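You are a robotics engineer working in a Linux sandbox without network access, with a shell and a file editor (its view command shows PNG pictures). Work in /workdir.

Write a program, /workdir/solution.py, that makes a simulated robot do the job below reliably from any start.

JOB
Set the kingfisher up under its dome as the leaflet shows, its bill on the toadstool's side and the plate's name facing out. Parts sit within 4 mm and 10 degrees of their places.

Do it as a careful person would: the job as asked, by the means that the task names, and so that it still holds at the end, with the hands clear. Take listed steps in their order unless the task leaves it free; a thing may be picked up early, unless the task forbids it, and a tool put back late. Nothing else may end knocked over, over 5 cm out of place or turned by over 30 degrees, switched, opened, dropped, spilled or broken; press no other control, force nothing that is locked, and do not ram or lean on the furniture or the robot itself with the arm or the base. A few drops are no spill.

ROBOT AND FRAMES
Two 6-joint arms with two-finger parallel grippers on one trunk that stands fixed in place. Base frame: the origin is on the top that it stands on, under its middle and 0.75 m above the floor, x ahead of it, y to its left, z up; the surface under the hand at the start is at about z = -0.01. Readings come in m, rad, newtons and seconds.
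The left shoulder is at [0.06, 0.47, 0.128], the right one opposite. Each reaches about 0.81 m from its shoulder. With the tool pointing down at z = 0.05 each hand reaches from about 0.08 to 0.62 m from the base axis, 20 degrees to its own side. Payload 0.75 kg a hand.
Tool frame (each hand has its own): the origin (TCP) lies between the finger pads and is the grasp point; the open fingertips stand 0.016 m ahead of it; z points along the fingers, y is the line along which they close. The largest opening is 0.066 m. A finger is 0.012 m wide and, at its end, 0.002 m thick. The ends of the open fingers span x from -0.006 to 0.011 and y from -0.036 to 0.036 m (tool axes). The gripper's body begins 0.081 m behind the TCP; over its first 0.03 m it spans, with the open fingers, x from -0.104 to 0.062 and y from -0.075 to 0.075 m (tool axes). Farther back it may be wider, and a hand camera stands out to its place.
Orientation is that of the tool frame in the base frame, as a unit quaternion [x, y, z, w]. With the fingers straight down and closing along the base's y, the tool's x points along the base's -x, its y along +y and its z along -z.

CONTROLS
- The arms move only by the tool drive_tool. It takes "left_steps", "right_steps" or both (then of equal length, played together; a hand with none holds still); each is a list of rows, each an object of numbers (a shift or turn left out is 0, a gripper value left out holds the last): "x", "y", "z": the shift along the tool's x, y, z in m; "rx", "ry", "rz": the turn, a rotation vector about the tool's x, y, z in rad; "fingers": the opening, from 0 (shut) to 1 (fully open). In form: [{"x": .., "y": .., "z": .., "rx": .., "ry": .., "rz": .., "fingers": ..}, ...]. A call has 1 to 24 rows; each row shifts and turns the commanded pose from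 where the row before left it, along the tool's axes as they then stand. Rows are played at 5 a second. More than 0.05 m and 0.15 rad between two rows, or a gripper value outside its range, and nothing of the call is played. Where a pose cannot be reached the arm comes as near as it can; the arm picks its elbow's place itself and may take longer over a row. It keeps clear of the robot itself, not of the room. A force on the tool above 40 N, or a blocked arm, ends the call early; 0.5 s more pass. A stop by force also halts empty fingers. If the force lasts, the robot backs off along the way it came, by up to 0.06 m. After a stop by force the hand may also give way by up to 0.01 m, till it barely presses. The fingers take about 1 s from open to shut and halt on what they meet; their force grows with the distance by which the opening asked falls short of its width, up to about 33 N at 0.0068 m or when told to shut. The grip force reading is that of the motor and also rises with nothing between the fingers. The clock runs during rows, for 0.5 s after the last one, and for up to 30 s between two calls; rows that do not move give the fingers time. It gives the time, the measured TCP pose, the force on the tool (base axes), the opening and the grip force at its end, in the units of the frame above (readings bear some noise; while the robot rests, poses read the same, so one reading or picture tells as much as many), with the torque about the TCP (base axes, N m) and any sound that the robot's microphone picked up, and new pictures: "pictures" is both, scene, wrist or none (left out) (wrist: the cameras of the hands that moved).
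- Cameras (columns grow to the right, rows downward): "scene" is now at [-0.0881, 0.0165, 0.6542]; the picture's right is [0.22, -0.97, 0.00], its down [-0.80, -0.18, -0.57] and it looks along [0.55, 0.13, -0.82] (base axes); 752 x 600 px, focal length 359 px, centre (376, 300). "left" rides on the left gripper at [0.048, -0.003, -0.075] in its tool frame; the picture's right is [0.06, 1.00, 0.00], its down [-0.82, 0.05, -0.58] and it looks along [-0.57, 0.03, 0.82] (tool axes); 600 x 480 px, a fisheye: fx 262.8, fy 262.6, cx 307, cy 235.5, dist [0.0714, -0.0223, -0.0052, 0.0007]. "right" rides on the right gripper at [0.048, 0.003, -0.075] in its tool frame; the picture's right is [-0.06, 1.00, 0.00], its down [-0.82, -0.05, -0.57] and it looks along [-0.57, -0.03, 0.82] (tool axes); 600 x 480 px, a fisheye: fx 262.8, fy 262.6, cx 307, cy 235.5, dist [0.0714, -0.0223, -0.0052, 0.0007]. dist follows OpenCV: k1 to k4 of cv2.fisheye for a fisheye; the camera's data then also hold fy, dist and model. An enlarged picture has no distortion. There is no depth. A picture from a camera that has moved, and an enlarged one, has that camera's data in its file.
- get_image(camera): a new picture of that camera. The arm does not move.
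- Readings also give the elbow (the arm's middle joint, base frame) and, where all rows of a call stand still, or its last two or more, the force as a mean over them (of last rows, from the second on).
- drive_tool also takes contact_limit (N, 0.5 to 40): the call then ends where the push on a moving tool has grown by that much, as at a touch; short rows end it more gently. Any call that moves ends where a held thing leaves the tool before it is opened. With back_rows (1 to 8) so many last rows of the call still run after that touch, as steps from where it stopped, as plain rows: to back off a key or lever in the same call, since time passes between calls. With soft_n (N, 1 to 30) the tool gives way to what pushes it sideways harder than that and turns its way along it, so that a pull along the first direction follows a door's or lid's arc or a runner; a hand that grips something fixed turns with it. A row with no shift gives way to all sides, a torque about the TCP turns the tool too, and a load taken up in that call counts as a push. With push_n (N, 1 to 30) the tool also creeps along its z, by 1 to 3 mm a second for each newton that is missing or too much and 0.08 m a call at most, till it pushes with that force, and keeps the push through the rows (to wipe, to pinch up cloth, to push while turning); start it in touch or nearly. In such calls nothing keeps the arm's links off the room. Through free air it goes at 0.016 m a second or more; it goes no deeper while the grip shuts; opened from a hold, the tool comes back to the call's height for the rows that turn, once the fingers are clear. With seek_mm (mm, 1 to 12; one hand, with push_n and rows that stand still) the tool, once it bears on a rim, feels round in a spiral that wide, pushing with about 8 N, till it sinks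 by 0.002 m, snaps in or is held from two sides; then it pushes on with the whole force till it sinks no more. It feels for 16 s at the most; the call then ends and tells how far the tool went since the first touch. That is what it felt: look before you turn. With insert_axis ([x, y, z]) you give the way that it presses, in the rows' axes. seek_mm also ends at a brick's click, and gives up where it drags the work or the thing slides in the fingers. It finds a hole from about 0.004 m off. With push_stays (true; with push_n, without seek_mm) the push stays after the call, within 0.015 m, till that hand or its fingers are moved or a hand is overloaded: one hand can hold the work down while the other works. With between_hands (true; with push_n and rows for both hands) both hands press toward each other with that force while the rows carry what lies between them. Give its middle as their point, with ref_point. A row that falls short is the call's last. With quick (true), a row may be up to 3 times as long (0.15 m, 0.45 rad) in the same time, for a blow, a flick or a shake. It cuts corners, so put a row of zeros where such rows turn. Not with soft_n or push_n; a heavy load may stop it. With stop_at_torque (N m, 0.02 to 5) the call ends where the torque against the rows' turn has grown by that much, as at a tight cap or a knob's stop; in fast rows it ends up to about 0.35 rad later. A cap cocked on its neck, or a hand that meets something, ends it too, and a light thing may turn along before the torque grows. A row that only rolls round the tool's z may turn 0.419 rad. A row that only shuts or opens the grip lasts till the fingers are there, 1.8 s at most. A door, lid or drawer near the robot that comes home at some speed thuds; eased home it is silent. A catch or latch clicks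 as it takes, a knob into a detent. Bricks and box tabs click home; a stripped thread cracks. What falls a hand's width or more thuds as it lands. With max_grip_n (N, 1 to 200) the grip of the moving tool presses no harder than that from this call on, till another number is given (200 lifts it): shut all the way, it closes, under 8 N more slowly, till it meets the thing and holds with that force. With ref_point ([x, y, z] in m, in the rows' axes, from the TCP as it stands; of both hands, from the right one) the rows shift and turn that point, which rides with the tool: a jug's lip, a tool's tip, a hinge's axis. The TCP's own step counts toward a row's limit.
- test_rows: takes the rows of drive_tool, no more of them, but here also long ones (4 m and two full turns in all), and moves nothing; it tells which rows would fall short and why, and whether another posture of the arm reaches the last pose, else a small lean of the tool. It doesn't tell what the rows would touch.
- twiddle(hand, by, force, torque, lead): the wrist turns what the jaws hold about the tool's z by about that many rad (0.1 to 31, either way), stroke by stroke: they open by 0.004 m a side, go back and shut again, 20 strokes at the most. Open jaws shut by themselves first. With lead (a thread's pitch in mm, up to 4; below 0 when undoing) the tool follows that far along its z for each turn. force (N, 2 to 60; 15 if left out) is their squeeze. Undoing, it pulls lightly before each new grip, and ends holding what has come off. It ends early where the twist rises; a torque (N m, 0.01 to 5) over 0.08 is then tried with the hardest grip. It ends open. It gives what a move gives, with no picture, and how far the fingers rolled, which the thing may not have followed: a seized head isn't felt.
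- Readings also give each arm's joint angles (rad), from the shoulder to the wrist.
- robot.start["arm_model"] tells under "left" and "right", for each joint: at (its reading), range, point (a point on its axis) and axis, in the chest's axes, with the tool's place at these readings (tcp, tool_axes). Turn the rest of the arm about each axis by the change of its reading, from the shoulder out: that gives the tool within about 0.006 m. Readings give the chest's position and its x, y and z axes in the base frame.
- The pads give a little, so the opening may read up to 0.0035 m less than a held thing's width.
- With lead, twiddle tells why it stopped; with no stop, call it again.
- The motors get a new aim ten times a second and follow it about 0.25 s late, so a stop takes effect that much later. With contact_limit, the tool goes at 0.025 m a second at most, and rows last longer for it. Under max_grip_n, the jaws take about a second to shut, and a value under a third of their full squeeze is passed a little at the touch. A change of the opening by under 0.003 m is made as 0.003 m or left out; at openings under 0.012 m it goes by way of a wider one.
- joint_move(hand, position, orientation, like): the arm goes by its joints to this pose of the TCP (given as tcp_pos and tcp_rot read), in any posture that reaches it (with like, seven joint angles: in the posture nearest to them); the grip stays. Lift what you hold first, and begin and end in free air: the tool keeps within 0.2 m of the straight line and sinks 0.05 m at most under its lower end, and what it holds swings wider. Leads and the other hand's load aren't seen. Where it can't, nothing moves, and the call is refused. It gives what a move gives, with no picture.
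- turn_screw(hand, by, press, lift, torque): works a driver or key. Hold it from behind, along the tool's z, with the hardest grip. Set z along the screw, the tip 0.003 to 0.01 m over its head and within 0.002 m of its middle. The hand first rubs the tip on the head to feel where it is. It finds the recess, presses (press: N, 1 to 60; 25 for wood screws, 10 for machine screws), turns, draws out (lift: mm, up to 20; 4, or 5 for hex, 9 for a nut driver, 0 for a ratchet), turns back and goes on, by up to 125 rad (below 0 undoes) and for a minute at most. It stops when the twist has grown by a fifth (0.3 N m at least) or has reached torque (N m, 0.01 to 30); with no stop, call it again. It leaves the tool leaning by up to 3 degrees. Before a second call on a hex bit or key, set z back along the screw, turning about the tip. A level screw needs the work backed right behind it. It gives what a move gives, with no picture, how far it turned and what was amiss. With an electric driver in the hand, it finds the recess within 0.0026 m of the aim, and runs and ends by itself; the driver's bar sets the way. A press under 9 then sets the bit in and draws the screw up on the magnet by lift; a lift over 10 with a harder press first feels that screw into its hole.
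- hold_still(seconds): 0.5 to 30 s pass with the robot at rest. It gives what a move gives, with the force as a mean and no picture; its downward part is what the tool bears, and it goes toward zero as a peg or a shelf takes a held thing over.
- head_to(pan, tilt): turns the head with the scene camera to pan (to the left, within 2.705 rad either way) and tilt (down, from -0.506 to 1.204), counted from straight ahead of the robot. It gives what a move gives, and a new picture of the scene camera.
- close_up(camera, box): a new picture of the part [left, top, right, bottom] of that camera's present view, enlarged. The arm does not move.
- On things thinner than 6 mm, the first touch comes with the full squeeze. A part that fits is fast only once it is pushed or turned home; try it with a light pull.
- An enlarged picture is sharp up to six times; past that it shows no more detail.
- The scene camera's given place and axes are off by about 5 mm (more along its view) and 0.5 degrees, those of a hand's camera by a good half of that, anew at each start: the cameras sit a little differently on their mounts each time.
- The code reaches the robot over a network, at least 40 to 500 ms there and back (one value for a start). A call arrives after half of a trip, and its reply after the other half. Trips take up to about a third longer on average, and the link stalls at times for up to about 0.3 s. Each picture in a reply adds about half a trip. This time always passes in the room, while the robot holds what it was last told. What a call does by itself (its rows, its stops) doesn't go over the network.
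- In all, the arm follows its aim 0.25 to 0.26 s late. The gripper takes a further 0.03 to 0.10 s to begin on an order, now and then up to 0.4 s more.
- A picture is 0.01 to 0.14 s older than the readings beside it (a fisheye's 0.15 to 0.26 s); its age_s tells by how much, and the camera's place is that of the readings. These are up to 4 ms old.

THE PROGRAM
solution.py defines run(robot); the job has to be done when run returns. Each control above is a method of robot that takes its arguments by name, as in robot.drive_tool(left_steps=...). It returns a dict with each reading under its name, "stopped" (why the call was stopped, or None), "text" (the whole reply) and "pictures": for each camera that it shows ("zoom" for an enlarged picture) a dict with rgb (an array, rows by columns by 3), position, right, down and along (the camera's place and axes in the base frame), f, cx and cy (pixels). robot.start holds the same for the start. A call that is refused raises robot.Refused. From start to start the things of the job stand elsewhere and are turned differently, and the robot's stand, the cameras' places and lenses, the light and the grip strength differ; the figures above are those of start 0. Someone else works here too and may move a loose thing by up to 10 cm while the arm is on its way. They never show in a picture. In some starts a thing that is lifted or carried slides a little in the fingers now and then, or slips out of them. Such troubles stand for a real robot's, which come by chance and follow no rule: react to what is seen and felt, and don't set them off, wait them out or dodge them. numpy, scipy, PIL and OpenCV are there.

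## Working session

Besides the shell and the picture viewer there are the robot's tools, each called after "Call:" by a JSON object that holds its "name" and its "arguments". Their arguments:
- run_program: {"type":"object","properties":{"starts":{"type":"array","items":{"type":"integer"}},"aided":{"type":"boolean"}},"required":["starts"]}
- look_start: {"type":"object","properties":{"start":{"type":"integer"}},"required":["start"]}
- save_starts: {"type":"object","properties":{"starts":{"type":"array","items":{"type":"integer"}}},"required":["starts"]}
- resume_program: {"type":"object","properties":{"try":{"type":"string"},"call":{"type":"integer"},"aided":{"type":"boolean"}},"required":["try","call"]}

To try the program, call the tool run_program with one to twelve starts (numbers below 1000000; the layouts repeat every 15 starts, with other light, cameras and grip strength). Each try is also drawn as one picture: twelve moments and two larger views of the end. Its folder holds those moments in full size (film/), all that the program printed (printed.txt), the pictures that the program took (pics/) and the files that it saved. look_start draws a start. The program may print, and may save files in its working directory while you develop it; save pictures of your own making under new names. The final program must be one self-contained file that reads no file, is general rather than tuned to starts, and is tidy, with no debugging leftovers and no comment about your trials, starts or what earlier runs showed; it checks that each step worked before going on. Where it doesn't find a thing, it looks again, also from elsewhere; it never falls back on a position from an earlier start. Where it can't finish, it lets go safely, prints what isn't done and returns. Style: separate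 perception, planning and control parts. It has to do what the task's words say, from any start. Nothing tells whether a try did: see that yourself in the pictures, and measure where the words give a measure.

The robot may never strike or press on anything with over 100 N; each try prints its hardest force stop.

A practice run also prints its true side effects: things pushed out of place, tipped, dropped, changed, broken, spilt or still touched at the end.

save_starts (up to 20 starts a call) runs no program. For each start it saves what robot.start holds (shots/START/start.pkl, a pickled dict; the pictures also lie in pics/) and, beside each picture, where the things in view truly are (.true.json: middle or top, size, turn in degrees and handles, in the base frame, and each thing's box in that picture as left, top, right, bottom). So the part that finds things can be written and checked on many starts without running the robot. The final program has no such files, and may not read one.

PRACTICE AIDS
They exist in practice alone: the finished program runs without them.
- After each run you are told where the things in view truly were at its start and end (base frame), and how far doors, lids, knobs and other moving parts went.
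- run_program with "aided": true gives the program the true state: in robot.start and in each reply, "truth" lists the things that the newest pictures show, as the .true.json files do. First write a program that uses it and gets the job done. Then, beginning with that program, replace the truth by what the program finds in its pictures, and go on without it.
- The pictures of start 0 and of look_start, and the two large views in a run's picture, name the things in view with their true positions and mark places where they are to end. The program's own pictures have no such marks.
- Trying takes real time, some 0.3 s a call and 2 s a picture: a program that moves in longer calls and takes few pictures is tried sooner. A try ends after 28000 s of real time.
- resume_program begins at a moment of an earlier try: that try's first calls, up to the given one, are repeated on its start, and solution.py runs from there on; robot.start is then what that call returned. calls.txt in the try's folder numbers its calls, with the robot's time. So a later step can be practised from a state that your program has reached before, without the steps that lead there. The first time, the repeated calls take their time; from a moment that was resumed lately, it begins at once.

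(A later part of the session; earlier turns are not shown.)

```bash
cd /workdir && cat src/25_models* src/30_track*
```

```text
# Limits of each colour's log brightness, log red/green and log blue/green.
COLOURS = {
    "table": ((4.2, 5.1), (-0.12, 0.0), (-0.40, -0.24)),
    "wood": ((3.8, 5.6), (0.22, 0.55), (-0.90, -0.42)),
    "moss": ((3.2, 5.0), (-0.2, 0.03), (-1.3, -0.45)),
    "ebony": ((2.5, 4.2), (0.02, 0.35), (-0.4, 0.0)),
    "lacquer": ((2.5, 4.05), (-0.12, 0.35), (-0.42, 0.0)),
    "hole": ((0.0, 3.4), (-0.2, 0.4), (-0.8, 0.1)),
    "bark": ((2.9, 4.45), (0.15, 0.5), (-0.7, -0.2)),
    "stem": ((3.0, 4.7), (-0.15, 0.15), (-1.6, -0.55)),
    "cap": ((3.0, 5.2), (0.65, 2.2), (-1.1, 0.1)),
    "cream": ((3.7, 5.6), (0.02, 0.4), (-0.6, -0.12)),
    "brass": ((3.0, 5.4), (0.05, 0.7), (-2.0, -0.7)),
    "blue": ((2.4, 5.0), (-1.9, -0.2), (-0.2, 0.4)),
    "rust": ((3.2, 4.9), (0.3, 1.0), (-1.3, -0.4)),
    "horn": ((2.5, 4.1), (-0.05, 0.35), (-0.5, 0.0)),
    "wire": ((3.0, 5.6), (-0.15, 0.4), (-0.8, 0.0)),
    "finger": ((0.0, 4.0), (-0.1, 0.2), (-0.5, 0.05)),
    "paper": ((4.8, 5.7), (0.03, 0.2), (-0.3, -0.08)),
    "glass": ((0.0, 9.0), (-9.0, 9.0), (-9.0, 9.0)),
    "glass rim": ((0.0, 9.0), (-0.25, 0.1), (-0.5, 0.0)),
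}
TONE_TOLERANCE = np.array([0.2, 0.05, 0.08])
TABLE_RGB = np.array([112.0, 120.0, 85.0])

# Places on the plinth, in mm from the middle of the moss; the plate's slot is on the -y side.
MORTISE = (6, 0)
RUSH_HOLES = ((-22, 36), (26, 36))
TOADSTOOL_HOLE = (-20, -38)
SLOT = (0, -78.5)
RIM_LEVEL = -7
WIRE_Y = 6.5
STUMP_HEIGHT = 32
KNOB = 182.8


def plinth_shape():
    solids = [turned([(92, -30), (92, -26.4)], "lacquer", sides=48),
              turned([(89.1, -26.4), (89.1, -9.2), (87.9, RIM_LEVEL)], "lacquer", sides=48),
              turned([(62, RIM_LEVEL), (62, 0)], "moss", sides=24)]
    holes = [Hole(oblong(8.35, 5.3, -1.2, MORTISE)), Hole(oblong(15.7, 2.7, RIM_LEVEL - 1.2, SLOT)),
             Hole(ring(3.3, -1.2, at=TOADSTOOL_HOLE))]
    return Shape(solids, holes + [Hole(ring(2.25, -1.2, at=at)) for at in RUSH_HOLES], margin=-0.5, ragged=True)


def block_shape(half_length, half_width):
    return Shape([box((-half_length, half_length), (-half_width, half_width), (-24, 0), "wood", True)],
                 margin=-0.5)


def stump_shape():
    """Two seven-sided columns make the fourteen ridges."""
    tiers = ([({{s_r0=18.75}}, 0), ({{s_r1=15.03}}, {{s_z1=8.86}})], [({{s_r1=15.03}}, {{s_z1=8.86}}), ({{s_r2=15.62}}, 32)])
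    solids = [turned(tier, "bark", sides=7, phase=phase)
              for tier in tiers for phase in (0.25, 0.75)]
    solids.append(box((-{{s_tx=7.91}}, {{s_tx=7.91}}), (-{{s_ty=4.94}}, {{s_ty=4.94}}), ({{s_tz=-14.87}}, 0), "wood"))
    return Shape(solids, [Hole(ring({{s_hr=1.76}}, {{s_hz=30.88}}, at=(0, y))) for y in (-WIRE_Y, WIRE_Y)],
                 margin=0.2, ragged=True)


def bulrush_shape():
    return Shape([turned([({{r_p0=1.41}}, -15), ({{r_p=1.97}}, {{r_pz=-13.9}}), ({{r_p=1.97}}, 0)], "stem", sides=12),
                  turned([({{r_c=4.37}}, 0), ({{r_c=4.37}}, {{r_cz=3.96}})], "stem"),
                  turned([({{r_s0=1.99}}, {{r_cz=3.96}}), ({{r_s1=2.04}}, {{r_z0=66.44}})], "stem", sides=12),
                  turned([({{r_h0=4.21}}, {{r_z0=66.44}}), ({{r_h=6.41}}, {{r_z1=68.96}}), ({{r_h=6.41}}, {{r_z2=96.89}}), ({{r_h3=2.84}}, {{r_z3=101.08}})], "bark"),
                  turned([({{r_t=0.8}}, {{r_z3=101.08}}), ({{r_t=0.8}}, {{r_z4=109.78}})], "stem", sides=8)], margin=0.5, lathed=True)


def toadstool_shape():
    """The crown of the cap is left untraced, as its spots blur the outline."""
    brim = [({{t_r0=9.2}}, 18), ({{t_r1=11.65}}, 20), ({{t_r2=11.84}}, 23), ({{t_r3=11.72}}, 27), ({{t_r4=10.32}}, 29)]
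    crown = [brim[-1], (8.8, 31), (3.3, 34.5)]
    return Shape([turned([({{t_p0=1.76}}, -15), ({{t_p=3.06}}, {{t_pz=-12.99}}), ({{t_p=3.06}}, 0)], "cream"),
                  turned([({{t_s0=6.57}}, 0), ({{t_s1=5.11}}, {{t_sz=6.29}})], "cream"),
                  turned([({{t_s1=5.11}}, {{t_sz=6.29}}), ({{t_s2=4.85}}, 18)], "cream"),
                  turned(brim, "cap"), turned(crown)], margin=0.5, ragged=True, lathed=True)


def bird_shape():
    """The bill points along -x; the wires hang from the origin."""
    tail, nape = (28.3, 0, 5.2), (-18.2, 0, 56.7)
    solids = [limb(tail, nape, [(0.02, {{b_s0=-1}}, {{b_d0=3.2}}, {{b_w0=7}}), (0.2, {{b_s1=-0.7}}, {{b_d1=10.4}}, {{b_w1=11.2}}), (0.42, {{b_s2=-1.3}}, {{b_d2=14.3}}, {{b_w2=14.8}}),
                                (0.68, {{b_s3=-2}}, {{b_d3=15.4}}, {{b_w3=17.3}})], "blue", 16),
              limb(tail, nape, [(0.6, {{b_s4=-2.9}}, {{b_d4=15.6}}, {{b_w4=13.3}}), (0.8, {{b_s6=-2.4}}, {{b_d6=9.4}}, {{b_w6=13.4}}), (1, {{b_s5=-0.8}}, {{b_d5=9.3}}, {{b_w5=10.5}})], "blue", 16),
              limb(tail, nape, [(0.12, {{c_s0=-8.3}}, 2, 3), (0.36, {{c_s1=-9.8}}, {{c_d1=8.6}}, {{c_w1=10.9}}), (0.56, {{c_s2=-8.1}}, {{c_d2=10.3}}, {{c_w2=12.6}}), (0.95, {{c_s3=-10.2}}, 4, 5)], "rust", 16),
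              egg(({{h_x=-19.2}}, 0, {{h_z=60.3}}), ({{h_a=12.5}}, {{h_b=11.5}}, {{h_c=11.6}}), "blue"),
              limb((-31, 0, {{l_z0=59.8}}), ({{l_x=-51.2}}, 0, {{l_z1=57.2}}), [(0, 0, {{l_d0=3.4}}, {{l_w0=3.5}}), (1, 0, {{l_d1=0.6}}, {{l_w1=0.6}})], "horn", 6)]
    for side in (-1, 1):
        ankle = np.array([{{a_x=0.1}}, side * {{a_y=5.4}}, {{a_z=2}}])
        solids.append(turned([({{w_t=1.1}}, -14), ({{w_r=1.5}}, {{w_z0=-13}}), ({{w_r=1.5}}, 0)], "wire", sides=12, at=(0, side * WIRE_Y)))
        solids.append(rod(ankle, ({{g_x=5.6}}, side * {{g_y=5.5}}, 12), {{g_r=0.8}}, "horn"))
        solids += [rod(ankle, ankle + toe, {{o_r=0.5}}, "horn")
                   for toe in (({{o_x1=-5.4}}, -{{o_y=2.5}}, {{o_z=0.1}}), ({{o_x0=-6.6}}, 0, {{o_z=0.1}}), ({{o_x1=-5.4}}, {{o_y=2.5}}, {{o_z=0.1}}), ({{o_x2=3.8}}, 0, {{o_z=0.1}}))]
    return Shape(solids, margin=0.5, ragged=True)


def plate_shape():
    return Shape([box((-{{p_x=22.76}}, {{p_x=22.76}}), (-{{p_y=1.49}}, {{p_y=1.49}}), ({{p_z0=0.25}}, {{p_z1=18.43}}), "brass", True),
                  box((-{{p_tx=14.95}}, {{p_tx=14.95}}), (-{{p_ty=1.5}}, {{p_ty=1.5}}), ({{p_tz=-9.14}}, {{p_z0=0.25}}), "brass")], margin=0.5)


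def dome_shape():
    bell = [({{d_r=66.9}}, 0)] + [({{d_r=66.9}} * np.cos(angle), {{d_z=99.3}} + {{d_h=62.8}} * np.sin(angle)) for angle in np.linspace(0, 1.45, 12)]
    knob = egg((0, 0, KNOB), ({{k_r=14}}, {{k_r=14}}, {{k_h=13.2}}), "glass")
    return Shape([turned(bell, "glass", sides=36), knob, turned([(12, 162), (9, 174)])],
                 [GlassRim(ring({{d_ri=65.8}}, {{d_rz=1.1}}, 48))], clear=True, lathed=True)


def leaflet_shape():
    """A tent of card; the origin is the middle of the printed face's lower edge."""
    return Shape([Solid([(x, y, z) for x in (-210, 210) for y, z in ((0, 0), (193, 0), (96, 265))], "paper")])


def mast_shape(head):
    """The robot's turret and the mast up to its head."""
    mast = np.vstack([ring(35, 0, 8), ring(35, head[2] / MM, 8, at=head[:2] / MM)])
    return Shape([turned([(72, -10), (72, 85)]), turned([(45, 85), (45, 160)]), Solid(mast)], clear=True)


def pedestal_shape():
    """The foot of an arm, with most of the room that the robot keeps round it."""
    return Shape([turned([(108, -10), (108, 72), (98, 88)]), turned([(55, 88), (35, 160)])], clear=True)


def finger_shape(side):
    root = [(-18.8, 4.4, -30), (15.3, 4.4, -30), (-15.8, 19, -30), (17.6, 19, -30)]
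    tip = list(itertools.product((-2.4, 7.6), (-0.15, 1.2), (16,)))
    knuckle = list(itertools.product((-27, 25), (7, 24), (-55, -80)))
    mirror = (1, side, 1)
    return Shape([Solid(np.multiply(tip + root, mirror), "finger"),
                  Solid(np.multiply(root + knuckle, mirror) + (0, 0, 0.5))], margin=1.0)


def hand_shape():
    """The rail, the wrist, the hand camera and the housing opposite it."""
    return Shape([box((-26, 26), (-76, 76), (-108, -80)), box((-32, 32), (-36, 36), (-215, -108)),
                  box((38, 66), (-15, 10), (-100, -71)), box((-118, -26), (-24, 24), (-150, -98))],
                 margin=3.0)


def link_shape(half_width, span):
    return Shape([box((-half_width, half_width), (-half_width, half_width), span)], margin=8.0)


# ----------------------------------------------------------------------------
# Perception: fitting shapes to the edges in pictures
# ----------------------------------------------------------------------------

def tones(rgb):
    """Log brightness, log red/green and log blue/green."""
    logs = np.log(np.asarray(rgb, np.float32) + 10)
    return np.stack([logs.mean(-1), logs[..., 0] - logs[..., 1], logs[..., 2] - logs[..., 1]], -1)


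def likeness(tone, limits):
    """1 for a tone within a colour's limits, falling to 0 outside them."""
    outside = np.maximum(np.maximum(limits[..., 0] - tone, tone - limits[..., 1]), 0)
    return np.exp(-0.5 * ((outside / TONE_TOLERANCE) ** 2).sum(-1))


class Body:
    """Something with a pose: a thing with a shape, or a camera without one.

    The pose of a body that rides on another is given in that one's frame.
    """

    def __init__(self, name, shape, pose=IDENTITY, rides_on=None):
        self.name, self.shape, self.local, self.rides_on = name, shape, pose, rides_on

    @property
    def pose(self):
        return self.local if self.rides_on is None else self.rides_on.pose @ self.local

    @pose.setter
    def pose(self, pose):
        self.local = pose if self.rides_on is None else inverse(self.rides_on.pose) @ pose

    def ride_on(self, carrier):
        pose, self.rides_on = self.pose, carrier
        self.pose = pose

    def chain(self):
        """The body and all that carries it."""
        return [self] + ([] if self.rides_on is None else self.rides_on.chain())


class View:
    """A picture without distortion, and the body of the camera that took it."""

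    def __init__(self, picture, camera, gains=1.0):
        self.rgb = np.asarray(picture["rgb"], np.float32) * np.float32(gains)
        self.smooth = cv2.GaussianBlur(self.rgb, (0, 0), 0.7)
        self.f = picture["f"]
        self.centre = np.array([picture["cx"], picture["cy"]]) - 0.5
        self.size = np.array(self.rgb.shape[1::-1])
        self.camera = camera

    def project(self, points):
        local = apply(inverse(self.camera.pose), points)
        return self.centre + self.f * local[..., :2] / np.maximum(local[..., 2:], 1e-4)

    def holds(self, pixels, border=0):
        return ((pixels >= border) & (pixels <= self.size - 1 - border)).all(-1)

    def on_level(self, pixels, z):
        """The points at height z that the pixels show."""
        pixels, pose = np.asarray(pixels, float), self.camera.pose
        rays = np.concatenate([(pixels - self.centre) / self.f, np.ones_like(pixels[..., :1])], -1)
        rays = rays @ pose[:3, :3].T
        return pose[:3, 3] + rays * (z - pose[2, 3]) / np.minimum(rays[..., 2:], -1e-3)

    def colours_at(self, pixels):
        flat = pixels.reshape(len(pixels), -1, 2).astype(np.float32)
        found = cv2.remap(self.smooth, flat, None, cv2.INTER_LINEAR, borderMode=cv2.BORDER_REPLICATE)
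        return found.reshape(pixels.shape[:-1] + (3,))

    def mask(self, colour):
        return (likeness(tones(self.smooth), np.array(COLOURS[colour])) > 0.7).astype(np.uint8)


class Trace:
    """The edge points of one body that a view should show, and the picture's edges near them."""

    SPACING = 5

    def __init__(self, view, body, others):
        self.view, self.body = view, body
        pose, eye = body.pose, view.camera.pose[:3, 3]
        found = [edges.seen_from(apply(inverse(pose), eye)) for edges in body.shape.traced]
        group = np.concatenate([np.full(len(f[0]), i) for i, f in enumerate(found)])
        points, tangents, outward, outline = (np.concatenate(column) for column in zip(*found))
        pixels = view.project(apply(pose, points))
        keep = np.flatnonzero(view.holds(pixels, 5))
        cells = np.c_[pixels[keep] // self.SPACING, group[keep]] @ [1, 1e3, 1e6]
        keep = keep[np.unique(cells, return_index=True)[1]]
        hidden, blends = self._sight(eye, apply(pose, points[keep]), group[keep], others)
        hidden |= blends & body.shape.ragged
        keep = keep[~hidden]
        self.points, self.pixels, self.group = points[keep], pixels[keep], group[keep]
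        self.contrasts = outline[keep] & ~blends[~hidden] & (not body.shape.clear)
        along = unit(view.project(apply(pose, self.points + 1e-4 * tangents[keep])) - self.pixels)
        out = view.project(apply(pose, self.points + 1e-4 * unit(outward[keep]))) - self.pixels
        normals = np.c_[along[:, 1], -along[:, 0]]
        self.normals = normals * np.where((normals * out).sum(1) < 0, -1, 1)[:, None]

    def _sight(self, eye, points, group, others):
        """Which points are hidden, and which lie before a background of their own colour."""
        traced = self.body.shape.traced
        colours = np.array([edges.colour for edges in traced])[group]
        reach, rays = length(points - eye), unit(points - eye)
        hidden, blends = np.zeros(len(points), bool), np.zeros(len(points), bool)
        behind = np.full(len(points), np.inf)
        for body in [self.body] + [other for other in others if other is not self.body]:
            if body.shape.clear or body is self.view.camera.rides_on:
                continue
            own, back = body is self.body, inverse(body.pose)
            local_eye, local_rays = apply(back, eye), rays @ back[:3, :3].T
            for solid in body.shape.solids:
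                entry, leave = solid.stretch(local_eye, local_rays,
                                             -0.03 * MM if own else body.shape.margin)
                hit = entry < leave
                slack = np.where(own & (colours == "hole"), 8 * MM, 0.05 * MM)
                hidden |= hit & (entry < reach - slack)
                nearest = hit & (entry < behind)
                behind[nearest] = entry[nearest]
                blends[nearest] = colours[nearest] == solid.colour
        return hidden, blends

    def search(self, reach):
        """Find the likeliest edges within `reach` pixels across each point."""
        steps = np.arange(-reach - 5, reach + 6)
        along = self.normals[:, ::-1] * [1, -1]
        grid = (self.pixels[:, None, None] + steps[:, None, None] * self.normals[:, None, None]
                + np.linspace(-3, 3, 5)[:, None] * along[:, None, None])
        profile = self.view.colours_at(grid).mean(2)
        level = uniform_filter1d(profile.mean(-1), 9, axis=1) + 20
        jump = length(np.gradient(profile, axis=1))
        limits = np.array([COLOURS[edges.colour] for edges in self.body.shape.traced])[self.group]
        own = likeness(tones(uniform_filter1d(profile, 3, axis=1)), limits[:, None])
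        band = np.array([isinstance(edges, GlassRim) for edges in self.body.shape.traced])[self.group]
        if band.any():
            jump[band] = self._paleness(profile[band])
            own[band] = np.roll(own[band], -3, axis=1)
        before, middle, after = jump[:, 4:-6], jump[:, 5:-5], jump[:, 6:-4]
        strength = (middle / level[:, 5:-5]) ** 2
        faint = 0.015 if self.body.shape.clear else 0.04
        score = strength / (strength + faint ** 2) * (0.03 + 0.97 * own[:, 2:-8])
        score *= 1 - 0.7 * self.contrasts[:, None] * own[:, 8:-2]
        score *= (middle >= before) & (middle > after) & self.view.holds(grid[:, 5:-5, 2], 2)
        best = np.argsort(-score, axis=1)[:, :5]
        fraction = 0.5 * (before - after) / np.minimum(before - 2 * middle + after, -1e-6)
        self.offsets = np.take_along_axis(steps[5:-5] + np.clip(fraction, -0.5, 0.5), best, 1)
        self.scores = np.take_along_axis(score, best, 1)

    def _paleness(self, profile):
        """By how much a band as wide as the dome's rim is paler than both its sides."""
        depth = length(self.body.pose[:3, 3] - self.view.camera.pose[:3, 3])
        half = int(np.clip(0.5 * GlassRim.WIDTH * self.view.f / depth + 2, 2, 5))
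        pale = gaussian_filter1d(profile @ (-0.2, 0.3, 0.7), 0.3 * half, axis=1)
        inner, outer = np.roll(pale, half, axis=1), np.roll(pale, -half, axis=1)
        return np.maximum(pale - (inner + outer) / 2 - 0.35 * abs(inner - outer), 0)

    def pulls(self, blur):
        """How far each point is drawn along its normal (pixels), and with what weight."""
        moved = self.view.project(apply(self.body.pose, self.points)) - self.pixels
        gaps = self.offsets - (moved * self.normals).sum(1)[:, None]
        votes = self.scores ** 2 * np.exp(-0.5 * (gaps / blur) ** 2)
        total = votes.sum(1)
        return (votes * gaps).sum(1) / (total + 1e-12), total / (total + 0.08)

    def slopes(self, free):
        """How each point moves along its normal as each free body shifts and turns."""
        camera, points = self.view.camera.pose, apply(self.body.pose, self.points)
        local = apply(inverse(camera), points)
        depth = np.maximum(local[:, 2:], 1e-3)
        push = np.c_[self.normals, -(self.normals * local[:, :2] / depth).sum(1)]
        push = (push * self.view.f / depth) @ camera[:3, :3].T
        columns = []
        for body in free:
            sign = int(body in self.body.chain()) - int(body in self.view.camera.chain())
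            columns.append(sign * np.c_[push, np.cross(points - body.pose[:3, 3], push)])
        return np.hstack(columns)


class Belief:
    """How far a body may be from its expected pose (else its present one), in mm and degrees.

    Shift and turn count along the axes of `frame` (given in the body's own) and about its origin.
    """

    def __init__(self, body, shift, turn, frame=IDENTITY, expected=None):
        self.body, self.frame = body, frame
        self.expected = body.local if expected is None else expected
        self.spread = np.r_[np.broadcast_to(shift, 3) * MM, np.broadcast_to(turn, 3) * DEG]
        if body.shape is not None and body.shape.lathed:
            self.spread[5] = 0.01 * DEG

    def terms(self):
        """The scaled deviation from the expected pose, and its slopes."""
        error = difference(inverse(self.expected @ self.frame) @ self.body.local @ self.frame, np.eye(4))
        pose = self.body.pose
        frame = pose @ self.frame
        axes, arm = frame[:3, :3].T, frame[:3, 3] - pose[:3, 3]
        slopes = np.block([[axes, np.cross(arm, axes)], [np.zeros((3, 3)), axes]])
        return error / self.spread, slopes / self.spread[:, None]


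def fit(views, traced, others, beliefs, reaches=(16, 8, 4, 3)):
    """Move the bodies of `beliefs` till the edges of `traced` lie on those in the views.

    `others` only hide things. Returns the traces of the last pass.
    """
    free = [belief.body for belief in beliefs]
    traces = []
    for reach in reaches:
        traces = [Trace(view, body, traced + others) for view in views for body in traced]
        traces = [trace for trace in traces if len(trace.points)]
        for trace in traces:
            trace.search(reach)
        for blur in np.geomspace(0.6 * reach, max(0.2 * reach, 0.8), 6 if free else 0):
            normal, right = np.zeros((6 * len(free),) * 2), np.zeros(6 * len(free))
            for trace in traces:
                pull, weight = trace.pulls(blur)
                slopes = trace.slopes(free)
                weighted = slopes.T * weight / (0.5 + blur) ** 2
                normal += weighted @ slopes
                right += weighted @ pull
            for i, belief in enumerate(beliefs):
                error, slopes = belief.terms()
                block = slice(6 * i, 6 * i + 6)
                normal[block, block] += slopes.T @ slopes
                right[block] -= slopes.T @ error
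            steps = np.linalg.solve(normal, right).reshape(-1, 6)
            for body, step in sorted(zip(free, steps), key=lambda pair: -len(pair[0].chain())):
                body.pose = nudged(body.pose, step[:3], step[3:])
    return traces


def support(traces, body=None, view=None):
    """The share of the expected edge points (of one body, in one view) that the pictures confirm."""
    weights = [trace.pulls(1.5)[1] for trace in traces if body in (None, trace.body) and view in (None, trace.view)]
    return sum(weight.sum() for weight in weights) / (sum(map(len, weights)) + 8)
```

```bash
cd /workdir && cat src/55_plan* src/35_search*
```

```text
# ----------------------------------------------------------------------------
# Planning: the steps, the grips and the ways between them
# ----------------------------------------------------------------------------

HOVER = 60 * MM


def grasp(point, heading, tilt):
    """The tool with its pads at a point (mm), fingers leaning by `tilt` toward a heading (degrees)."""
    return (upright(np.array(point) * MM, heading * DEG) @ pose_of(turn=(0, np.pi - tilt * DEG, 0))
            @ pose_of(-PAD))


@dataclass
class Grip:
    """The ways to take a part, best tilt first; its width there and the play to let go with (mm); the squeeze (N)."""

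    point: tuple
    headings: tuple
    tilts: tuple
    width: float
    force: float
    play: float = 12

    def opening(self, play):
        return min((self.width + play) * MM, FULL_OPENING)


@dataclass
class Step:
    """A part, its place on its host, and how deep it goes in there (m)."""

    part: Body
    host: Body
    seat: np.ndarray
    peg: float
    grip: Grip

    def is_done(self):
        off = inverse(self.host.pose @ self.seat) @ self.part.pose
        angle = lean_of(off) if self.part.shape.lathed else length(difference(off, IDENTITY)[3:])
        return (self.part.rides_on is self.host and off[2, 3] < 2.8 * MM and length(off[:2, 3]) < 3.6 * MM
                and angle < 9 * DEG)


def leaflet_steps(bench):
    """The steps in the leaflet's order."""
    def step(part, host, place, level, peg, grip):
        return Step(part, host, pose_of(np.array([*place, level]) * MM), peg * MM, grip)

    all_round, plinth = tuple(range(0, 360, 15)), bench.plinth
    between_ridges = tuple((np.arange(14) + 0.5) * 360 / 14)
    by_the_bark = Grip((0, 0, 21), between_ridges, (18, 28, -18, 8, -28, 38, -38, -8), 28.6, 25)
    by_the_spike = Grip((0, 0, 80), all_round, (25, 35, 15), 12.2, 15)
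    by_the_cap = Grip((0, 0, 20), all_round, (30, 20, 40, 10), 22.7, 20)
    by_the_head = Grip((-21, 0, 56.5), (0,), (20, 28, 10, 0, -10), 22, 22, play=9)
    by_the_ends = Grip((0, 0, 11), (90,), (30, 20, 10, 0), 45.1, 20)
    by_the_knob = Grip((0, 0, KNOB - 7.5), all_round, (-45, -35, -55), 26.6, 200)
    return [step(bench.stump, plinth, MORTISE, 0, 15, by_the_bark),
            step(bench.bulrushes[0], plinth, RUSH_HOLES[1], 0, 15, by_the_spike),
            step(bench.bulrushes[1], plinth, RUSH_HOLES[0], 0, 15, by_the_spike),
            step(bench.toadstool, plinth, TOADSTOOL_HOLE, 0, 15, by_the_cap),
            step(bench.bird, bench.stump, (0, 0), STUMP_HEIGHT, 14, by_the_head),
            step(bench.plate, plinth, SLOT, RIM_LEVEL, 9, by_the_ends),
            step(bench.dome, plinth, (0, 0), RIM_LEVEL, 7, by_the_knob)]


def gap(first, second):
    """About the least distance between two bodies; it is only exact where they are close."""
    centres = apply(first.pose, first.shape.centre) - apply(second.pose, second.shape.centre)
    apart = length(centres) - first.shape.radius - second.shape.radius
    if apart > 0.03:
        return apart
    least = 0.03
    for body, other in ((first, second), (second, first)):
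        points = apply(inverse(other.pose) @ body.pose, body.shape.skin)
        for solid in other.shape.solids:
            near = points[length(points - solid.centre) < solid.radius + least]
            least = solid.distance(near).min(initial=least)
    return least


def hidden_share(eye, points, screens):
    hidden = np.zeros(len(points), bool)
    for body in screens:
        back = inverse(body.pose)
        for solid in body.shape.solids:
            entry, leave = solid.stretch(apply(back, eye), unit(points - eye) @ back[:3, :3].T, body.shape.margin)
            hidden |= entry < np.minimum(leave, length(points - eye))
    return hidden.mean()


class Planner:
    """Chooses grips and ways that keep the arm at ease and clear of everything."""

    def __init__(self, bench):
        self.bench = bench
        self.costs = {}

    def grips(self, step):
        """The grips that suit both taking and placing, best first: cost, hand and its pose in the part's frame."""
        self.costs, grip, options = {}, step.grip, []
        for order, hand in enumerate(self.bench.hands):
            for (rank, tilt), heading in itertools.product(enumerate(grip.tilts), grip.headings):
                hold = grasp(grip.point, heading, tilt)
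                cost = self._cost(hand, step, step.part.pose, hold, grip.opening(20))
                if np.isfinite(cost) and step.host is not None:
                    cost += self._best_seat(hand, step, hold, hand.posture_for(step.part.pose @ hold))[0]
                options.append((cost + 0.03 * rank + 0.1 * order, hand, hold))
        options.sort(key=lambda option: option[0])
        log("costs", np.array([o[0] * 100 for o in options[:30:3]]), level=2)  # DEV
        return [option for option in options if np.isfinite(option[0])]

    def making_room(self, part, hand):
        """A step that slides a part's block a little away from the arm's pedestal, held at its far end."""
        block, foot = part.rides_on, hand.kinematics.shoulder
        others = [thing for thing in self.bench.things() if block not in thing.chain()]

        def merit(shift):
            room = min(gap(Body(block.name, block.shape, nudged(block.pose, shift)), other) for other in others)
            return min(room, 10 * MM), length(part.pose[:3, 3] + shift - foot)

        half_length, half_width, _ = block.shape.corners.max(0) / MM
        far_end = -np.sign(apply(inverse(block.pose), foot)[0]) * (half_length - 16)
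        grip = Grip((far_end, 0, -5), (0, 180), (20, 10, -20, 30), 2 * half_width, 25)
        return Step(block, None, nudged(block.pose, max(ring(28 * MM, 0, 24), key=merit)), 0, grip)

    def choose_seat(self, hand, step):
        """The pose on its host for the held part; a lathed one is turned as suits the arm."""
        self.costs = {}
        cost, seat = self._best_seat(hand, step, inverse(step.part.local), hand.joints)
        log("seat", step.part.name, cost, hand.posture_for(step.host.pose @ seat @ inverse(step.part.local)) / DEG)  # DEV
        if not np.isfinite(cost):
            raise Failure(f"the {step.part.name} cannot be placed as it is held")
        return seat

    def route(self, hand, goal, opening, load):
        """Postures that lead up, and then across at the least clear height to above the goal."""
        start, rise, options = hand.pose, [], []
        least_ease = min(hand.kinematics.ease(hand.joints), 0) - 0.03
        for height in np.arange(min(start[2, 3], goal[2, 3]), 0.46, 0.015):
            first, last = (self._reaching(hand, raised(pose, max(height - pose[2, 3], 0))) for pose in (start, goal))
            rise = rise + [first] if height > start[2, 3] else [first]
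            across = [first] + hand.kinematics.between(first, last, 0.025)
            if min(map(hand.kinematics.ease, rise + across)) < least_ease:
                continue
            room = min(self._room(hand, hand.pose_at(posture), opening, load) for posture in across)
            options.append((room, rise + [last]))
            if room > 22 * MM:
                break
        room, postures = max(options, key=lambda option: option[0], default=(0, None))
        log("route", room / MM, height, level=2)  # DEV
        if room < 6 * MM:
            raise Failure("there is no clear way")
        return postures

    def sidestep(self, hand, load):
        """A pose beside the present one from which the load can rise past its neighbours."""
        def room(shift):
            return min(self._room(hand, nudged(hand.pose, shift + UP * height), hand.opening, load)
                       for height in (0.012, 0.03, 0.05))

        shifts = [np.zeros(3), *ring(12 * MM, 0, 8)]
        shift = max(shifts, key=lambda shift: min(room(shift), 8 * MM))
        return nudged(hand.pose, shift + UP * 2 * MM) if shift.any() else None

    def resting_pose(self, hand, load):
        """A pose of the hand in which its load touches a free spot of the table near the plinth."""
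        def merit(pose):
            return min(self._room(hand, raised(pose, 15 * MM), hand.opening, load),
                       hand.kinematics.ease(hand.posture_for(pose)) / 10)

        corners = apply(load.pose, load.shape.corners)
        foot = np.r_[corners.mean(0)[:2], corners[:, 2].min()]
        spots = ring(0.18, self.bench.level, 16, at=self.bench.plinth.pose[:2, 3])
        return max((nudged(hand.pose, spot - foot) for spot in spots), key=merit)

    @staticmethod
    def _reaching(hand, pose):
        """The posture for a pose, drawn in toward the arm's foot as far as it takes to keep the elbow bent."""
        inward = unit((hand.kinematics.shoulder - pose[:3, 3]) * (1, 1, 0))
        postures = (hand.posture_for(nudged(pose, inward * way)) for way in np.arange(0, 0.3, 0.005))
        return next((posture for posture in postures if posture[2] > 0.5), hand.posture_for(pose))

    def _best_seat(self, hand, step, hold, coming_from):
        options = []
        for spin in range(0, 360, 15) if step.part.shape.lathed else (0,):
            seat = step.seat @ upright((0, 0, 0), spin * DEG)
            travel = abs(hand.posture_for(step.host.pose @ seat @ hold) - coming_from)[3:].sum()
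            cost = self._cost(hand, step, step.host.pose @ seat, hold, step.grip.opening(step.grip.play))
            options.append((cost + 0.02 * travel, seat))
        return min(options, key=lambda option: option[0])

    def _cost(self, hand, step, place, hold, opening):
        """How awkward it is to work on the part at a place; infinite where it cannot be done."""
        pose = place @ hold
        key = (hand.name, opening, *pose.round(4).ravel())
        if key not in self.costs:
            poses = [pose, backed(pose, HOVER / 2), backed(pose, HOVER), raised(pose, 0.025), raised(pose, 0.06)]
            postures = [hand.posture_for(each) for each in poses + [raised(pose, 0.13)]]
            shares = [min(map(hand.kinematics.ease, postures)) / 0.25]
            if shares[0] > 0:
                shares.append(min(self._working_room(hand, each, opening, step.part) for each in poses))
            self.costs[key] = np.inf
            if min(shares) > 0 and abs(np.diff(postures, axis=0)).max() < 1.5:
                self.costs[key] = (sum((1 - min(share, 1)) ** 2 for share in shares)
                                   + self._blindness(hand, pose, place, step.part)
                                   + abs(postures[0][3:]) @ (0.03, 0, 0.01))
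        return self.costs[key]

    def _figure(self, hand, pose, opening):
        """The fingers, the hand and the forearm as they would be at a pose."""
        fingers = [Body("finger", finger.shape, pose @ pose_of((0, sign * opening / 2, 0)))
                   for finger, sign in zip(hand.fingers, (1, -1))]
        forearm = hand.kinematics.links(hand.posture_for(pose))[1]
        return fingers + [Body("hand", hand.shape, pose), Body("forearm", hand.links[1].shape, forearm)]

    def _obstacles(self, hand, part):
        bodies = self.bench.things() + self.bench.robot_bodies() + self.bench.trunk
        return [Body(body.name, body.shape, body.pose) for body in bodies
                if body is not part and body not in hand.bodies()]

    def _room(self, hand, pose, opening, load):
        """The least distance of the arm and its load from anything else."""
        figure = self._figure(hand, pose, opening)
        if load is not None:
            figure.append(Body(load.name, load.shape, pose @ load.local))
        lowest = min(apply(body.pose, body.shape.corners)[:, 2].min() for body in figure)
        return min(lowest - self.bench.level,
                   *(gap(body, other) for other in self._obstacles(hand, load) for body in figure))

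    def _working_room(self, hand, pose, opening, part):
        """The least share of the room that fingers and hand should have while they work on a part."""
        low_things = [host.name for host in (self.bench.plinth, *self.bench.blocks)]
        shares, obstacles = [], self._obstacles(hand, part)
        for body in self._figure(hand, pose, opening):
            wanted_low, wanted = (2 * MM, 8 * MM) if body.name == "finger" else (20 * MM, 22 * MM)
            shares.append((apply(body.pose, body.shape.corners)[:, 2].min() - self.bench.level) / wanted_low)
            shares += [gap(body, other) / (wanted_low if other.name in low_things else
                                           26 * MM if other.name == "pedestal" else wanted) for other in obstacles]
        return min(shares)

    def _blindness(self, hand, pose, place, part):
        """How much of a place the other parts and the hand would hide from the cameras."""
        dome = part is self.bench.dome
        points = apply(place, ring(66 if dome else 6, 2, 12) * MM)
        screens = [other for other in self.bench.parts if other is not part]
        return (hidden_share((pose @ hand.camera.local)[:3, 3], points, screens) * (0 if dome else 0.4)
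                + hidden_share(self.bench.scene.pose[:3, 3], points, screens + self._figure(hand, pose, 0.02))
                * (0.4 if dome else 0.03))


# ----------------------------------------------------------------------------
# Perception: searching for things whose place is not known
# ----------------------------------------------------------------------------

def grid(*axes):
    return np.stack(np.meshgrid(*axes, indexing="ij"), -1)


def span(limit, step):
    return np.arange(-round(limit / step), round(limit / step) + 1) * step


def moves_in(frame, x=(0,), y=(0,), z=(0,), rx=(0,), ry=(0,), rz=(0,)):
    """Every combination of these shifts (mm) and turns (degrees) in a frame, as poses."""
    combined = grid(x, y, z, rx, ry, rz).reshape(-1, 6)
    moves = np.tile(np.eye(4), (len(combined), 1, 1))
    moves[:, :3, :3] = Rotation.from_rotvec(combined[:, 3:] * DEG).as_matrix()
    moves[:, :3, 3] = combined[:, :3] * MM
    return frame @ moves @ inverse(frame)


def sample(image, pixels):
    return cv2.remap(image, pixels.astype(np.float32), None, cv2.INTER_LINEAR)


class EdgeMap:
    """How strongly, and in which direction, edges run near each pixel of a view."""

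    def __init__(self, view, spread):
        self.view = view
        level = cv2.blur(view.smooth.mean(-1), (9, 9))[..., None] + 20
        down, right = np.array(np.gradient(view.smooth, axis=(0, 1))) / level
        tensor = np.dstack([(right * right - down * down).sum(-1), 2 * (right * down).sum(-1)])
        energy = (right * right + down * down).sum(-1)
        tensor, energy = (cv2.GaussianBlur(image, (0, 0), spread) for image in (tensor, energy))
        self.field = tensor / (energy + 2 * np.percentile(energy, 25) + 1e-5)[..., None]

    def best(self, trace, moves, count=1, group=None):
        """The moves that lay a trace (or one of its edge groups) on edges best, with their scores."""
        chosen = np.flatnonzero((trace.group == group) | (group is None))
        chosen = chosen[::1 + len(chosen) // 150]
        if len(chosen) < 10:
            return []
        points, (x, y) = apply(trace.body.pose, trace.points[chosen]), trace.normals[chosen].T
        pixels = self.view.project(points @ moves[:, :3, :3].transpose(0, 2, 1) + moves[:, None, :3, 3])
        found = sample(self.field, pixels)
        agreement = (found * np.c_[x * x - y * y, 2 * x * y]).sum(-1)
        scores, matches = np.maximum(4 * agreement - 3 * length(found), 0).mean(1), []
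        for _ in range(count):
            at = scores.argmax()
            matches.append((moves[at], scores[at]))
            scores[length(pixels[:, ::8] - pixels[at, ::8]).mean(1) < 8] = -1
        return matches


class TopView:
    """A view of the table, redrawn from above as if everything lay at one height."""

    CELL = 4 * MM

    def __init__(self, view, level):
        self.places = grid(np.arange(-0.15, 0.85, self.CELL), np.arange(-0.6, 0.7, self.CELL), [level])[:, :, 0]
        self.tones = tones(sample(view.smooth, view.project(self.places)))

    def matches(self, pattern, radius, yaws, count=1):
        """The best poses of a pattern: x and y in mm to weights by colour."""
        steps = span(radius, self.CELL) / MM
        around = grid(steps, steps, [0])[:, :, 0]
        shares = {colour: likeness(self.tones, np.array(COLOURS[colour])).astype(np.float32)
                  for colour in pattern(steps, steps)}
        scores = []
        for yaw in yaws:
            local = apply(upright((0, 0, 0), -yaw), around)
            weights = pattern(local[..., 0], local[..., 1])
            total = sum(np.maximum(weight, 0).sum() for weight in weights.values())
            scores.append(sum(cv2.filter2D(shares[colour], -1, np.float32(weight / total))
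                              for colour, weight in weights.items()))
        best, turn, found = np.max(scores, 0), np.argmax(scores, 0), []
        for _ in range(count):
            at = np.unravel_index(best.argmax(), best.shape)
            found.append(upright(self.places[at], yaws[turn[at]]))
            best[length(self.places - self.places[at]) < 0.06] = -1
        return found


def plinth_pattern(x, y):
    radius = np.hypot(x, y)
    return {"moss": 1.0 * (radius < 60), "ebony": 1.0 * (abs(radius - 77) < 12) - 0.5 * (radius < 60)}


def block_pattern(half_length, half_width):
    def pattern(x, y):
        beyond = np.maximum(abs(x) - half_length, abs(y) - half_width)
        return {"wood": 1.0 * (beyond < 4) - (abs(beyond - 16) < 8)}
    return pattern


def leaflet_pattern(x, y):
    """The lower edge of the printed face, with the table before it."""
    before = (abs(x) < 210) * (abs(y + 22) < 18)
    beside = (abs(abs(x) - 240) < 20) * (abs(y - 15) < 20)
    return {"paper": 1.0 * (abs(x) < 205) * (abs(y - 22) < 18) - before - 3.0 * beside, "table": 0.5 * before}


def search_dome(view, dome, level, others):
    """The likeliest poses of the dome on the table."""
    edges, found = EdgeMap(view, 0.8), []
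    moves = moves_in(np.eye(4), span(50, 2), span(50, 2))
    table = view.mask("table").astype(np.float32)
    for centre in grid(np.arange(0, 0.65, 0.1), np.arange(-0.4, 0.55, 0.1), [level]).reshape(-1, 3):
        trace = Trace(view, Body(dome.name, dome.shape, pose_of(centre)), others)
        for move, score in edges.best(trace, moves):
            pose = move @ pose_of(centre)
            on_table = sample(table, view.project(apply(pose, ring(55, 0)[None] * MM))).mean()
            found.append((pose, score * min(2 * on_table, len(trace.points) / 60, 1)))
    return [pose for pose, _ in sorted(found, key=lambda match: -match[1])[:5]]


def best_fit(views, traced, others, mover, poses, belief, reaches, toll=0.0):
    """Fit from each pose of the mover in turn; keep the best and return its support.

    `belief` makes the mover's Belief. The first pose is only given up for a clearly better one,
    and each millimetre away from it costs a `toll` of support.
    """
    results = []
    for rank, pose in enumerate(poses):
        mover.pose = pose
        found = support(fit(views, traced, others, [belief(mover)], reaches))
        away = length(apply(mover.pose - poses[0], mover.shape.centre)) / MM
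        results.append((found - 0.03 * (rank > 0) - toll * away, found, mover.pose))
    log("    best_fit", traced[0].name, [round(float(r[0]), 2) for r in results], level=2)  # DEV
    _, found, mover.pose = max(results, key=lambda result: result[0])
    return found


def within(shift, turn):
    return lambda body: Belief(body, shift, turn)


def search_near(view, body, others, mover, frame, stages):
    """Poses of the mover that lay the body on edges. Each stage is an edge group and moves in a frame."""
    edges, start, frame = EdgeMap(view, 1.5), mover.pose, inverse(body.pose) @ frame
    poses = [start]
    for group, ranges in stages:
        found = []
        for pose in poses:
            mover.pose = pose
            for move, _ in edges.best(Trace(view, body, others), moves_in(body.pose @ frame, **ranges), 3, group):
                found.append((move if mover in body.chain() else inverse(move)) @ pose)
        poses = found
    mover.pose = start
    return poses


def search_yaws(view, host, riders, yaws):
    """The poses of a host, turned by the few yaws at which holes and riders lie on their own colours."""
    spots = [(apply(host.pose, hole.corners.mean(0)), "hole", 1 + len(hole.points) / 20)
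             for hole in host.shape.holes]
    spots += [(apply(rider.pose, solid.centre), solid.colour, 2.0) for rider in riders
              for solid in rider.shape.solids if solid.colour and solid.centre[2] > 0 and solid.radius > 8 * MM]
    moves, tone, scores = moves_in(host.pose, rz=yaws), tones(view.smooth), np.zeros(len(yaws))
    for point, colour, weight in spots:
        share = cv2.blur(likeness(tone, np.array(COLOURS[colour])).astype(np.float32), (5, 5))
        scores += weight * sample(share, view.project(moves[None, :, :3] @ np.r_[point, 1]))[0]
    poses = []
    while len(poses) < 3 and scores.max() >= 0:
        best = scores.argmax()
        poses.append(moves[best] @ host.pose)
        scores[abs(wrapped((yaws - yaws[best]) * DEG)) < 8 * DEG] = -1
    return poses
```

```bash
cd /workdir && cat dev/sm dev/lg; ls; ls runs* | tail -30; dev/sm 024
```

```text
#!/bin/bash
# short summary of runs: dev/sm 017
for d in /workdir/runs/$1*; do echo "== $(basename $d)"; python3 - $d <<'PY'
import sys,re
o='';n=0
for l in open(sys.argv[1]+'/log.txt'):
    if l[0]=='~': continue
    c=l[1:].split()[0];t=re.sub(r'\s+',' ',l.split('] ',1)[1].strip()) if '] ' in l else ''
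    if t.startswith('grip'): w=t.split();o+=f' | {c} {w[1][:6]} {w[2][0]}{w[3][:-3]} #{w[4]} t{w[-1][:-3]} '
    elif t.startswith('line 2.5'): o+='l'
    elif t.startswith('lower'): o+='v'
    elif t.startswith('RESULT'): o+='+' if 'True' in t else '-'
    elif t.startswith('FAILURE'): o+=f' <{c}:{t[8:].replace("the arm was stopped: ","")[:64]}>'
    elif t.startswith('NOTE'): o+=f' ({c}:{t[5:60]})'
print(o)
PY
done
#!/bin/bash
# usage: lg RUN from to [pattern]
f=$(ls -d runs/$1*/ | tail -1)log.txt
sed 's/np.float64//g; s/  */ /g; s/\[ /[/g; s/ \]/]/g; s/\. / /g; s/\.\]/]/g' $f | awk -v a=${2:-0} -v b=${3:-99999} -v all=${ALL:-0} '{t=$1; if (substr(t,1,1)=="~" && !all) next; gsub(/[^0-9]/,"",t); if (t+0>=a && t+0<=b) print}' | grep -E "${4:-.}" | sed -E 's/^(~?)\[([0-9]+) [0-9]+s\]/\1\2/' | cut -c1-${W:-160}
dev
pics
runs
shots
solution.py
src
start0
tmp
022_start17
022_start18
022_start19
022_start20
022_start21
022_start22
022_start23
022_start24
022_start25
022_start26
022_start27
022_start28
023_start17
023_start18
023_start19
023_start20
023_start21
023_start22
023_start23
023_start24
024_start19
024_start24
024_start25
024_start26
024_start27
024_start28
024_start29
024_start30
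m0_mock
m1_mock
== 024_start19
 | 9 bird_b l12 #0.46 t20  | 33 stump l12 #0.16 t8 lvvv+ | 67 bulrus l12 #0.00 t25 llvvv+ | 108 bulrus l12 #0.01 t25 lvlvvv+ | 160 toadst l12 #0.11 t20 lvvvvv+ | 201 bird l12 #0.11 t20 lvv+ | 245 plate l12 #0.15 t30 llvvlvvv+ | 298 dome l12 #0.27 t-55 lvvvv+
== 024_start24
 | 9 stump l12 #0.16 t18 lvvv+ | 45 bulrus l12 #0.01 t25 lvvv+ | 81 bulrus l12 #0.01 t25 lvvvv+ | 117 toadst l12 #0.11 t20 lvvv+ | 152 bird l12 #0.26 t-10 lvvv+ | 199 plate l12 #0.16 t10 lvvlvvlvvllvvlvvllvv <294:the plate does not go in>lvvllvv+ | 343 dome l12 #0.21 t-45 lvvllvlvv+
== 024_start25
 | 10 stump l12 #0.26 t8 lvvlvvv+ | 58 bulrus l12 #0.01 t25 lvvv+ | 91 bulrus l12 #0.01 t25 llvlvvv+ | 148 toadst l12 #0.13 t20 lvvv+ | 187 bird l12 #0.19 t-10 lvvv+ | 234 plate l12 #0.49 t10 lvvv+ | 277 dome l12 #0.15 t-45 lvllvllvv+
== 024_start26
 | 9 stump l12 #0.27 t-28 lvvv+ | 43 bulrus l12 #0.05 t25 lvvv+ | 85 bulrus l12 #0.01 t25 lvvv+ | 126 toadst l12 #0.11 t20 lvvv+ | 169 bird l12 #0.19 t-10 lvvv+ | 219 plate l12 #0.27 t10 lvvv+ | 251 dome l12 #0.11 t-45 lvv+
== 024_start27
 | 9 stump l12 #0.06 t18 lvvv+ | 48 bulrus l12 #0.01 t25 lvvv+ | 86 bulrus l12 #0.01 t25 lvvv+ | 120 toadst l12 #0.12 t20 lvvv+ | 152 bird l12 #0.04 t20 lvvv+ | 193 plate l12 #0.21 t10 llvvllvvvv+ | 250 dome l12 #0.25 t-55 lvvv+
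== 024_start28
 | 9 stump l12 #0.10 t18 lvvv+ | 50 bulrus l12 #0.01 t25 lvv+ | 87 bulrus l12 #0.01 t25 lvvv+ | 122 toadst l12 #0.10 t20 lvvvv+ | 157 bird l12 #0.12 t20 lvv+ | 200 plate l12 #0.18 t10 lvvv+ | 231 dome l12 #0.38 t-55 llvv+
== 024_start29
 | 9 stump l12 #0.20 t18 lvvv+ | 46 bulrus l12 #0.01 t25 lvvv+ | 80 bulrus l12 #0.02 t25 lvvv+ | 112 toadst l12 #0.10 t20 lvvlvvv+ | 157 bird l12 #0.09 t20 lvvv+ | 200 plate l12 #0.13 t10  <204:the bird block is not where it was> | 215 plate l12 #0.13 t10 lvvllvvv+ | 266 dome l12 #0.12 t-45 lvlvv+
== 024_start30
 | 9 stump l12 #0.21 t8 lvvllvvv+ | 66 bulrus l12 #0.01 t25 llvvv+ | 107 bulrus l12 #0.01 t25 lvvv+ | 142 toadst l12 #0.12 t20 lvvv+ | 174 bird l12 #0.09 t20 lvvvv+ | 217 plate l12 #0.16 t10 lvvv+ | 250 dome l12 #0.20 t-55 lvv+
```

```bash
cd /workdir && W=150 dev/lg 024_start24 210 342 'line|lower|plate sup' | cut -c1-150 | awk '/plate sup/{print $1, $NF, $(NF-1), $(NF-2); next} {print}' | head -80
```

```text
212 -7] 1 [0
214 -1] 8 [-4
216 3] -1 [2
216 line 10.00 [-0.6 -0.5 18.8]
220 3] -2 [0
220 line 2.50 [0.2 0.2 10.9]
222 5] -2 [1
222 lower 6.41 [0.3 0.8 5.9]
224 9] 2 [-1
224 lower 3.50 [-0 1.1 5.8]
227 -7] 2 [-0
230 -1] -9 [4
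230 line 2.50 [0.6 0.2 11.8]
232 5] -2 [0
232 lower 7.31 [2.3 0 7.1]
234 7] 2 [-1
234 lower 3.50 [2.3 0.1 7]
237 -6] 1 [1
240 -2] -9 [4
240 line 2.50 [-0.5 0.6 11.3]
242 5] -0 [0
242 lower 6.82 [0.7 0.9 5.9]
244 9] 4 [-1
244 lower 3.50 [0.1 1.1 5.7]
247 -5] 2 [0
256 -4] -3 [2
256 line 2.50 [-1 -0.3 10.2]
261 4] -2 [2
261 line 2.50 [0.1 0.1 11.4]
263 7] -0 [0
263 lower 6.91 [1.6 1.6 6.6]
265 11] 3 [-2
265 lower 3.50 [1.3 1.9 6.4]
268 -6] 1 [-0
272 -2] -10 [4
272 line 2.50 [0.1 -0.4 12.3]
274 7] -1 [1
274 lower 7.81 [0.2 0.5 5.6]
276 8] 2 [-2
276 lower 3.50 [-0.2 0.8 5.3]
279 -6] 1 [-1
284 -1] 7 [-3
284 line 2.50 [-0.7 -0.9 11.7]
287 0] 8 [-4
287 line 2.50 [0.3 0.6 10.9]
289 7] 0 [-1
289 lower 6.39 [0.6 1.7 6.5]
291 11] 1 [-2
291 lower 3.50 [0.5 1.9 6.2]
294 -7] 2 [-1
306 -2] 7 [-4
308 4] -2 [0
308 line 61.96 [-0.7 0.2 73.2]
310 4] -2 [0
310 line 10.00 [-0.3 1.7 18.1]
313 4] -1 [2
313 line 2.50 [-0 0.1 11.6]
315 7] 0 [2
315 lower 7.12 [0.1 0.2 6.1]
317 10] 1 [0
317 lower 3.50 [-0.3 0.5 5.7]
320 -6] 1 [-0
327 -2] -9 [4
327 line 2.50 [-0.2 1 10.7]
334 -3] -8 [4
334 line 2.50 [0.1 -0.2 11.7]
336 4] -1 [1
336 lower 7.20 [-1.1 0.9 3.7]
338 6] -2 [-0
338 lower 4.72 [-1.1 1.3 -1.2]
341 -6] 2 [0
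```

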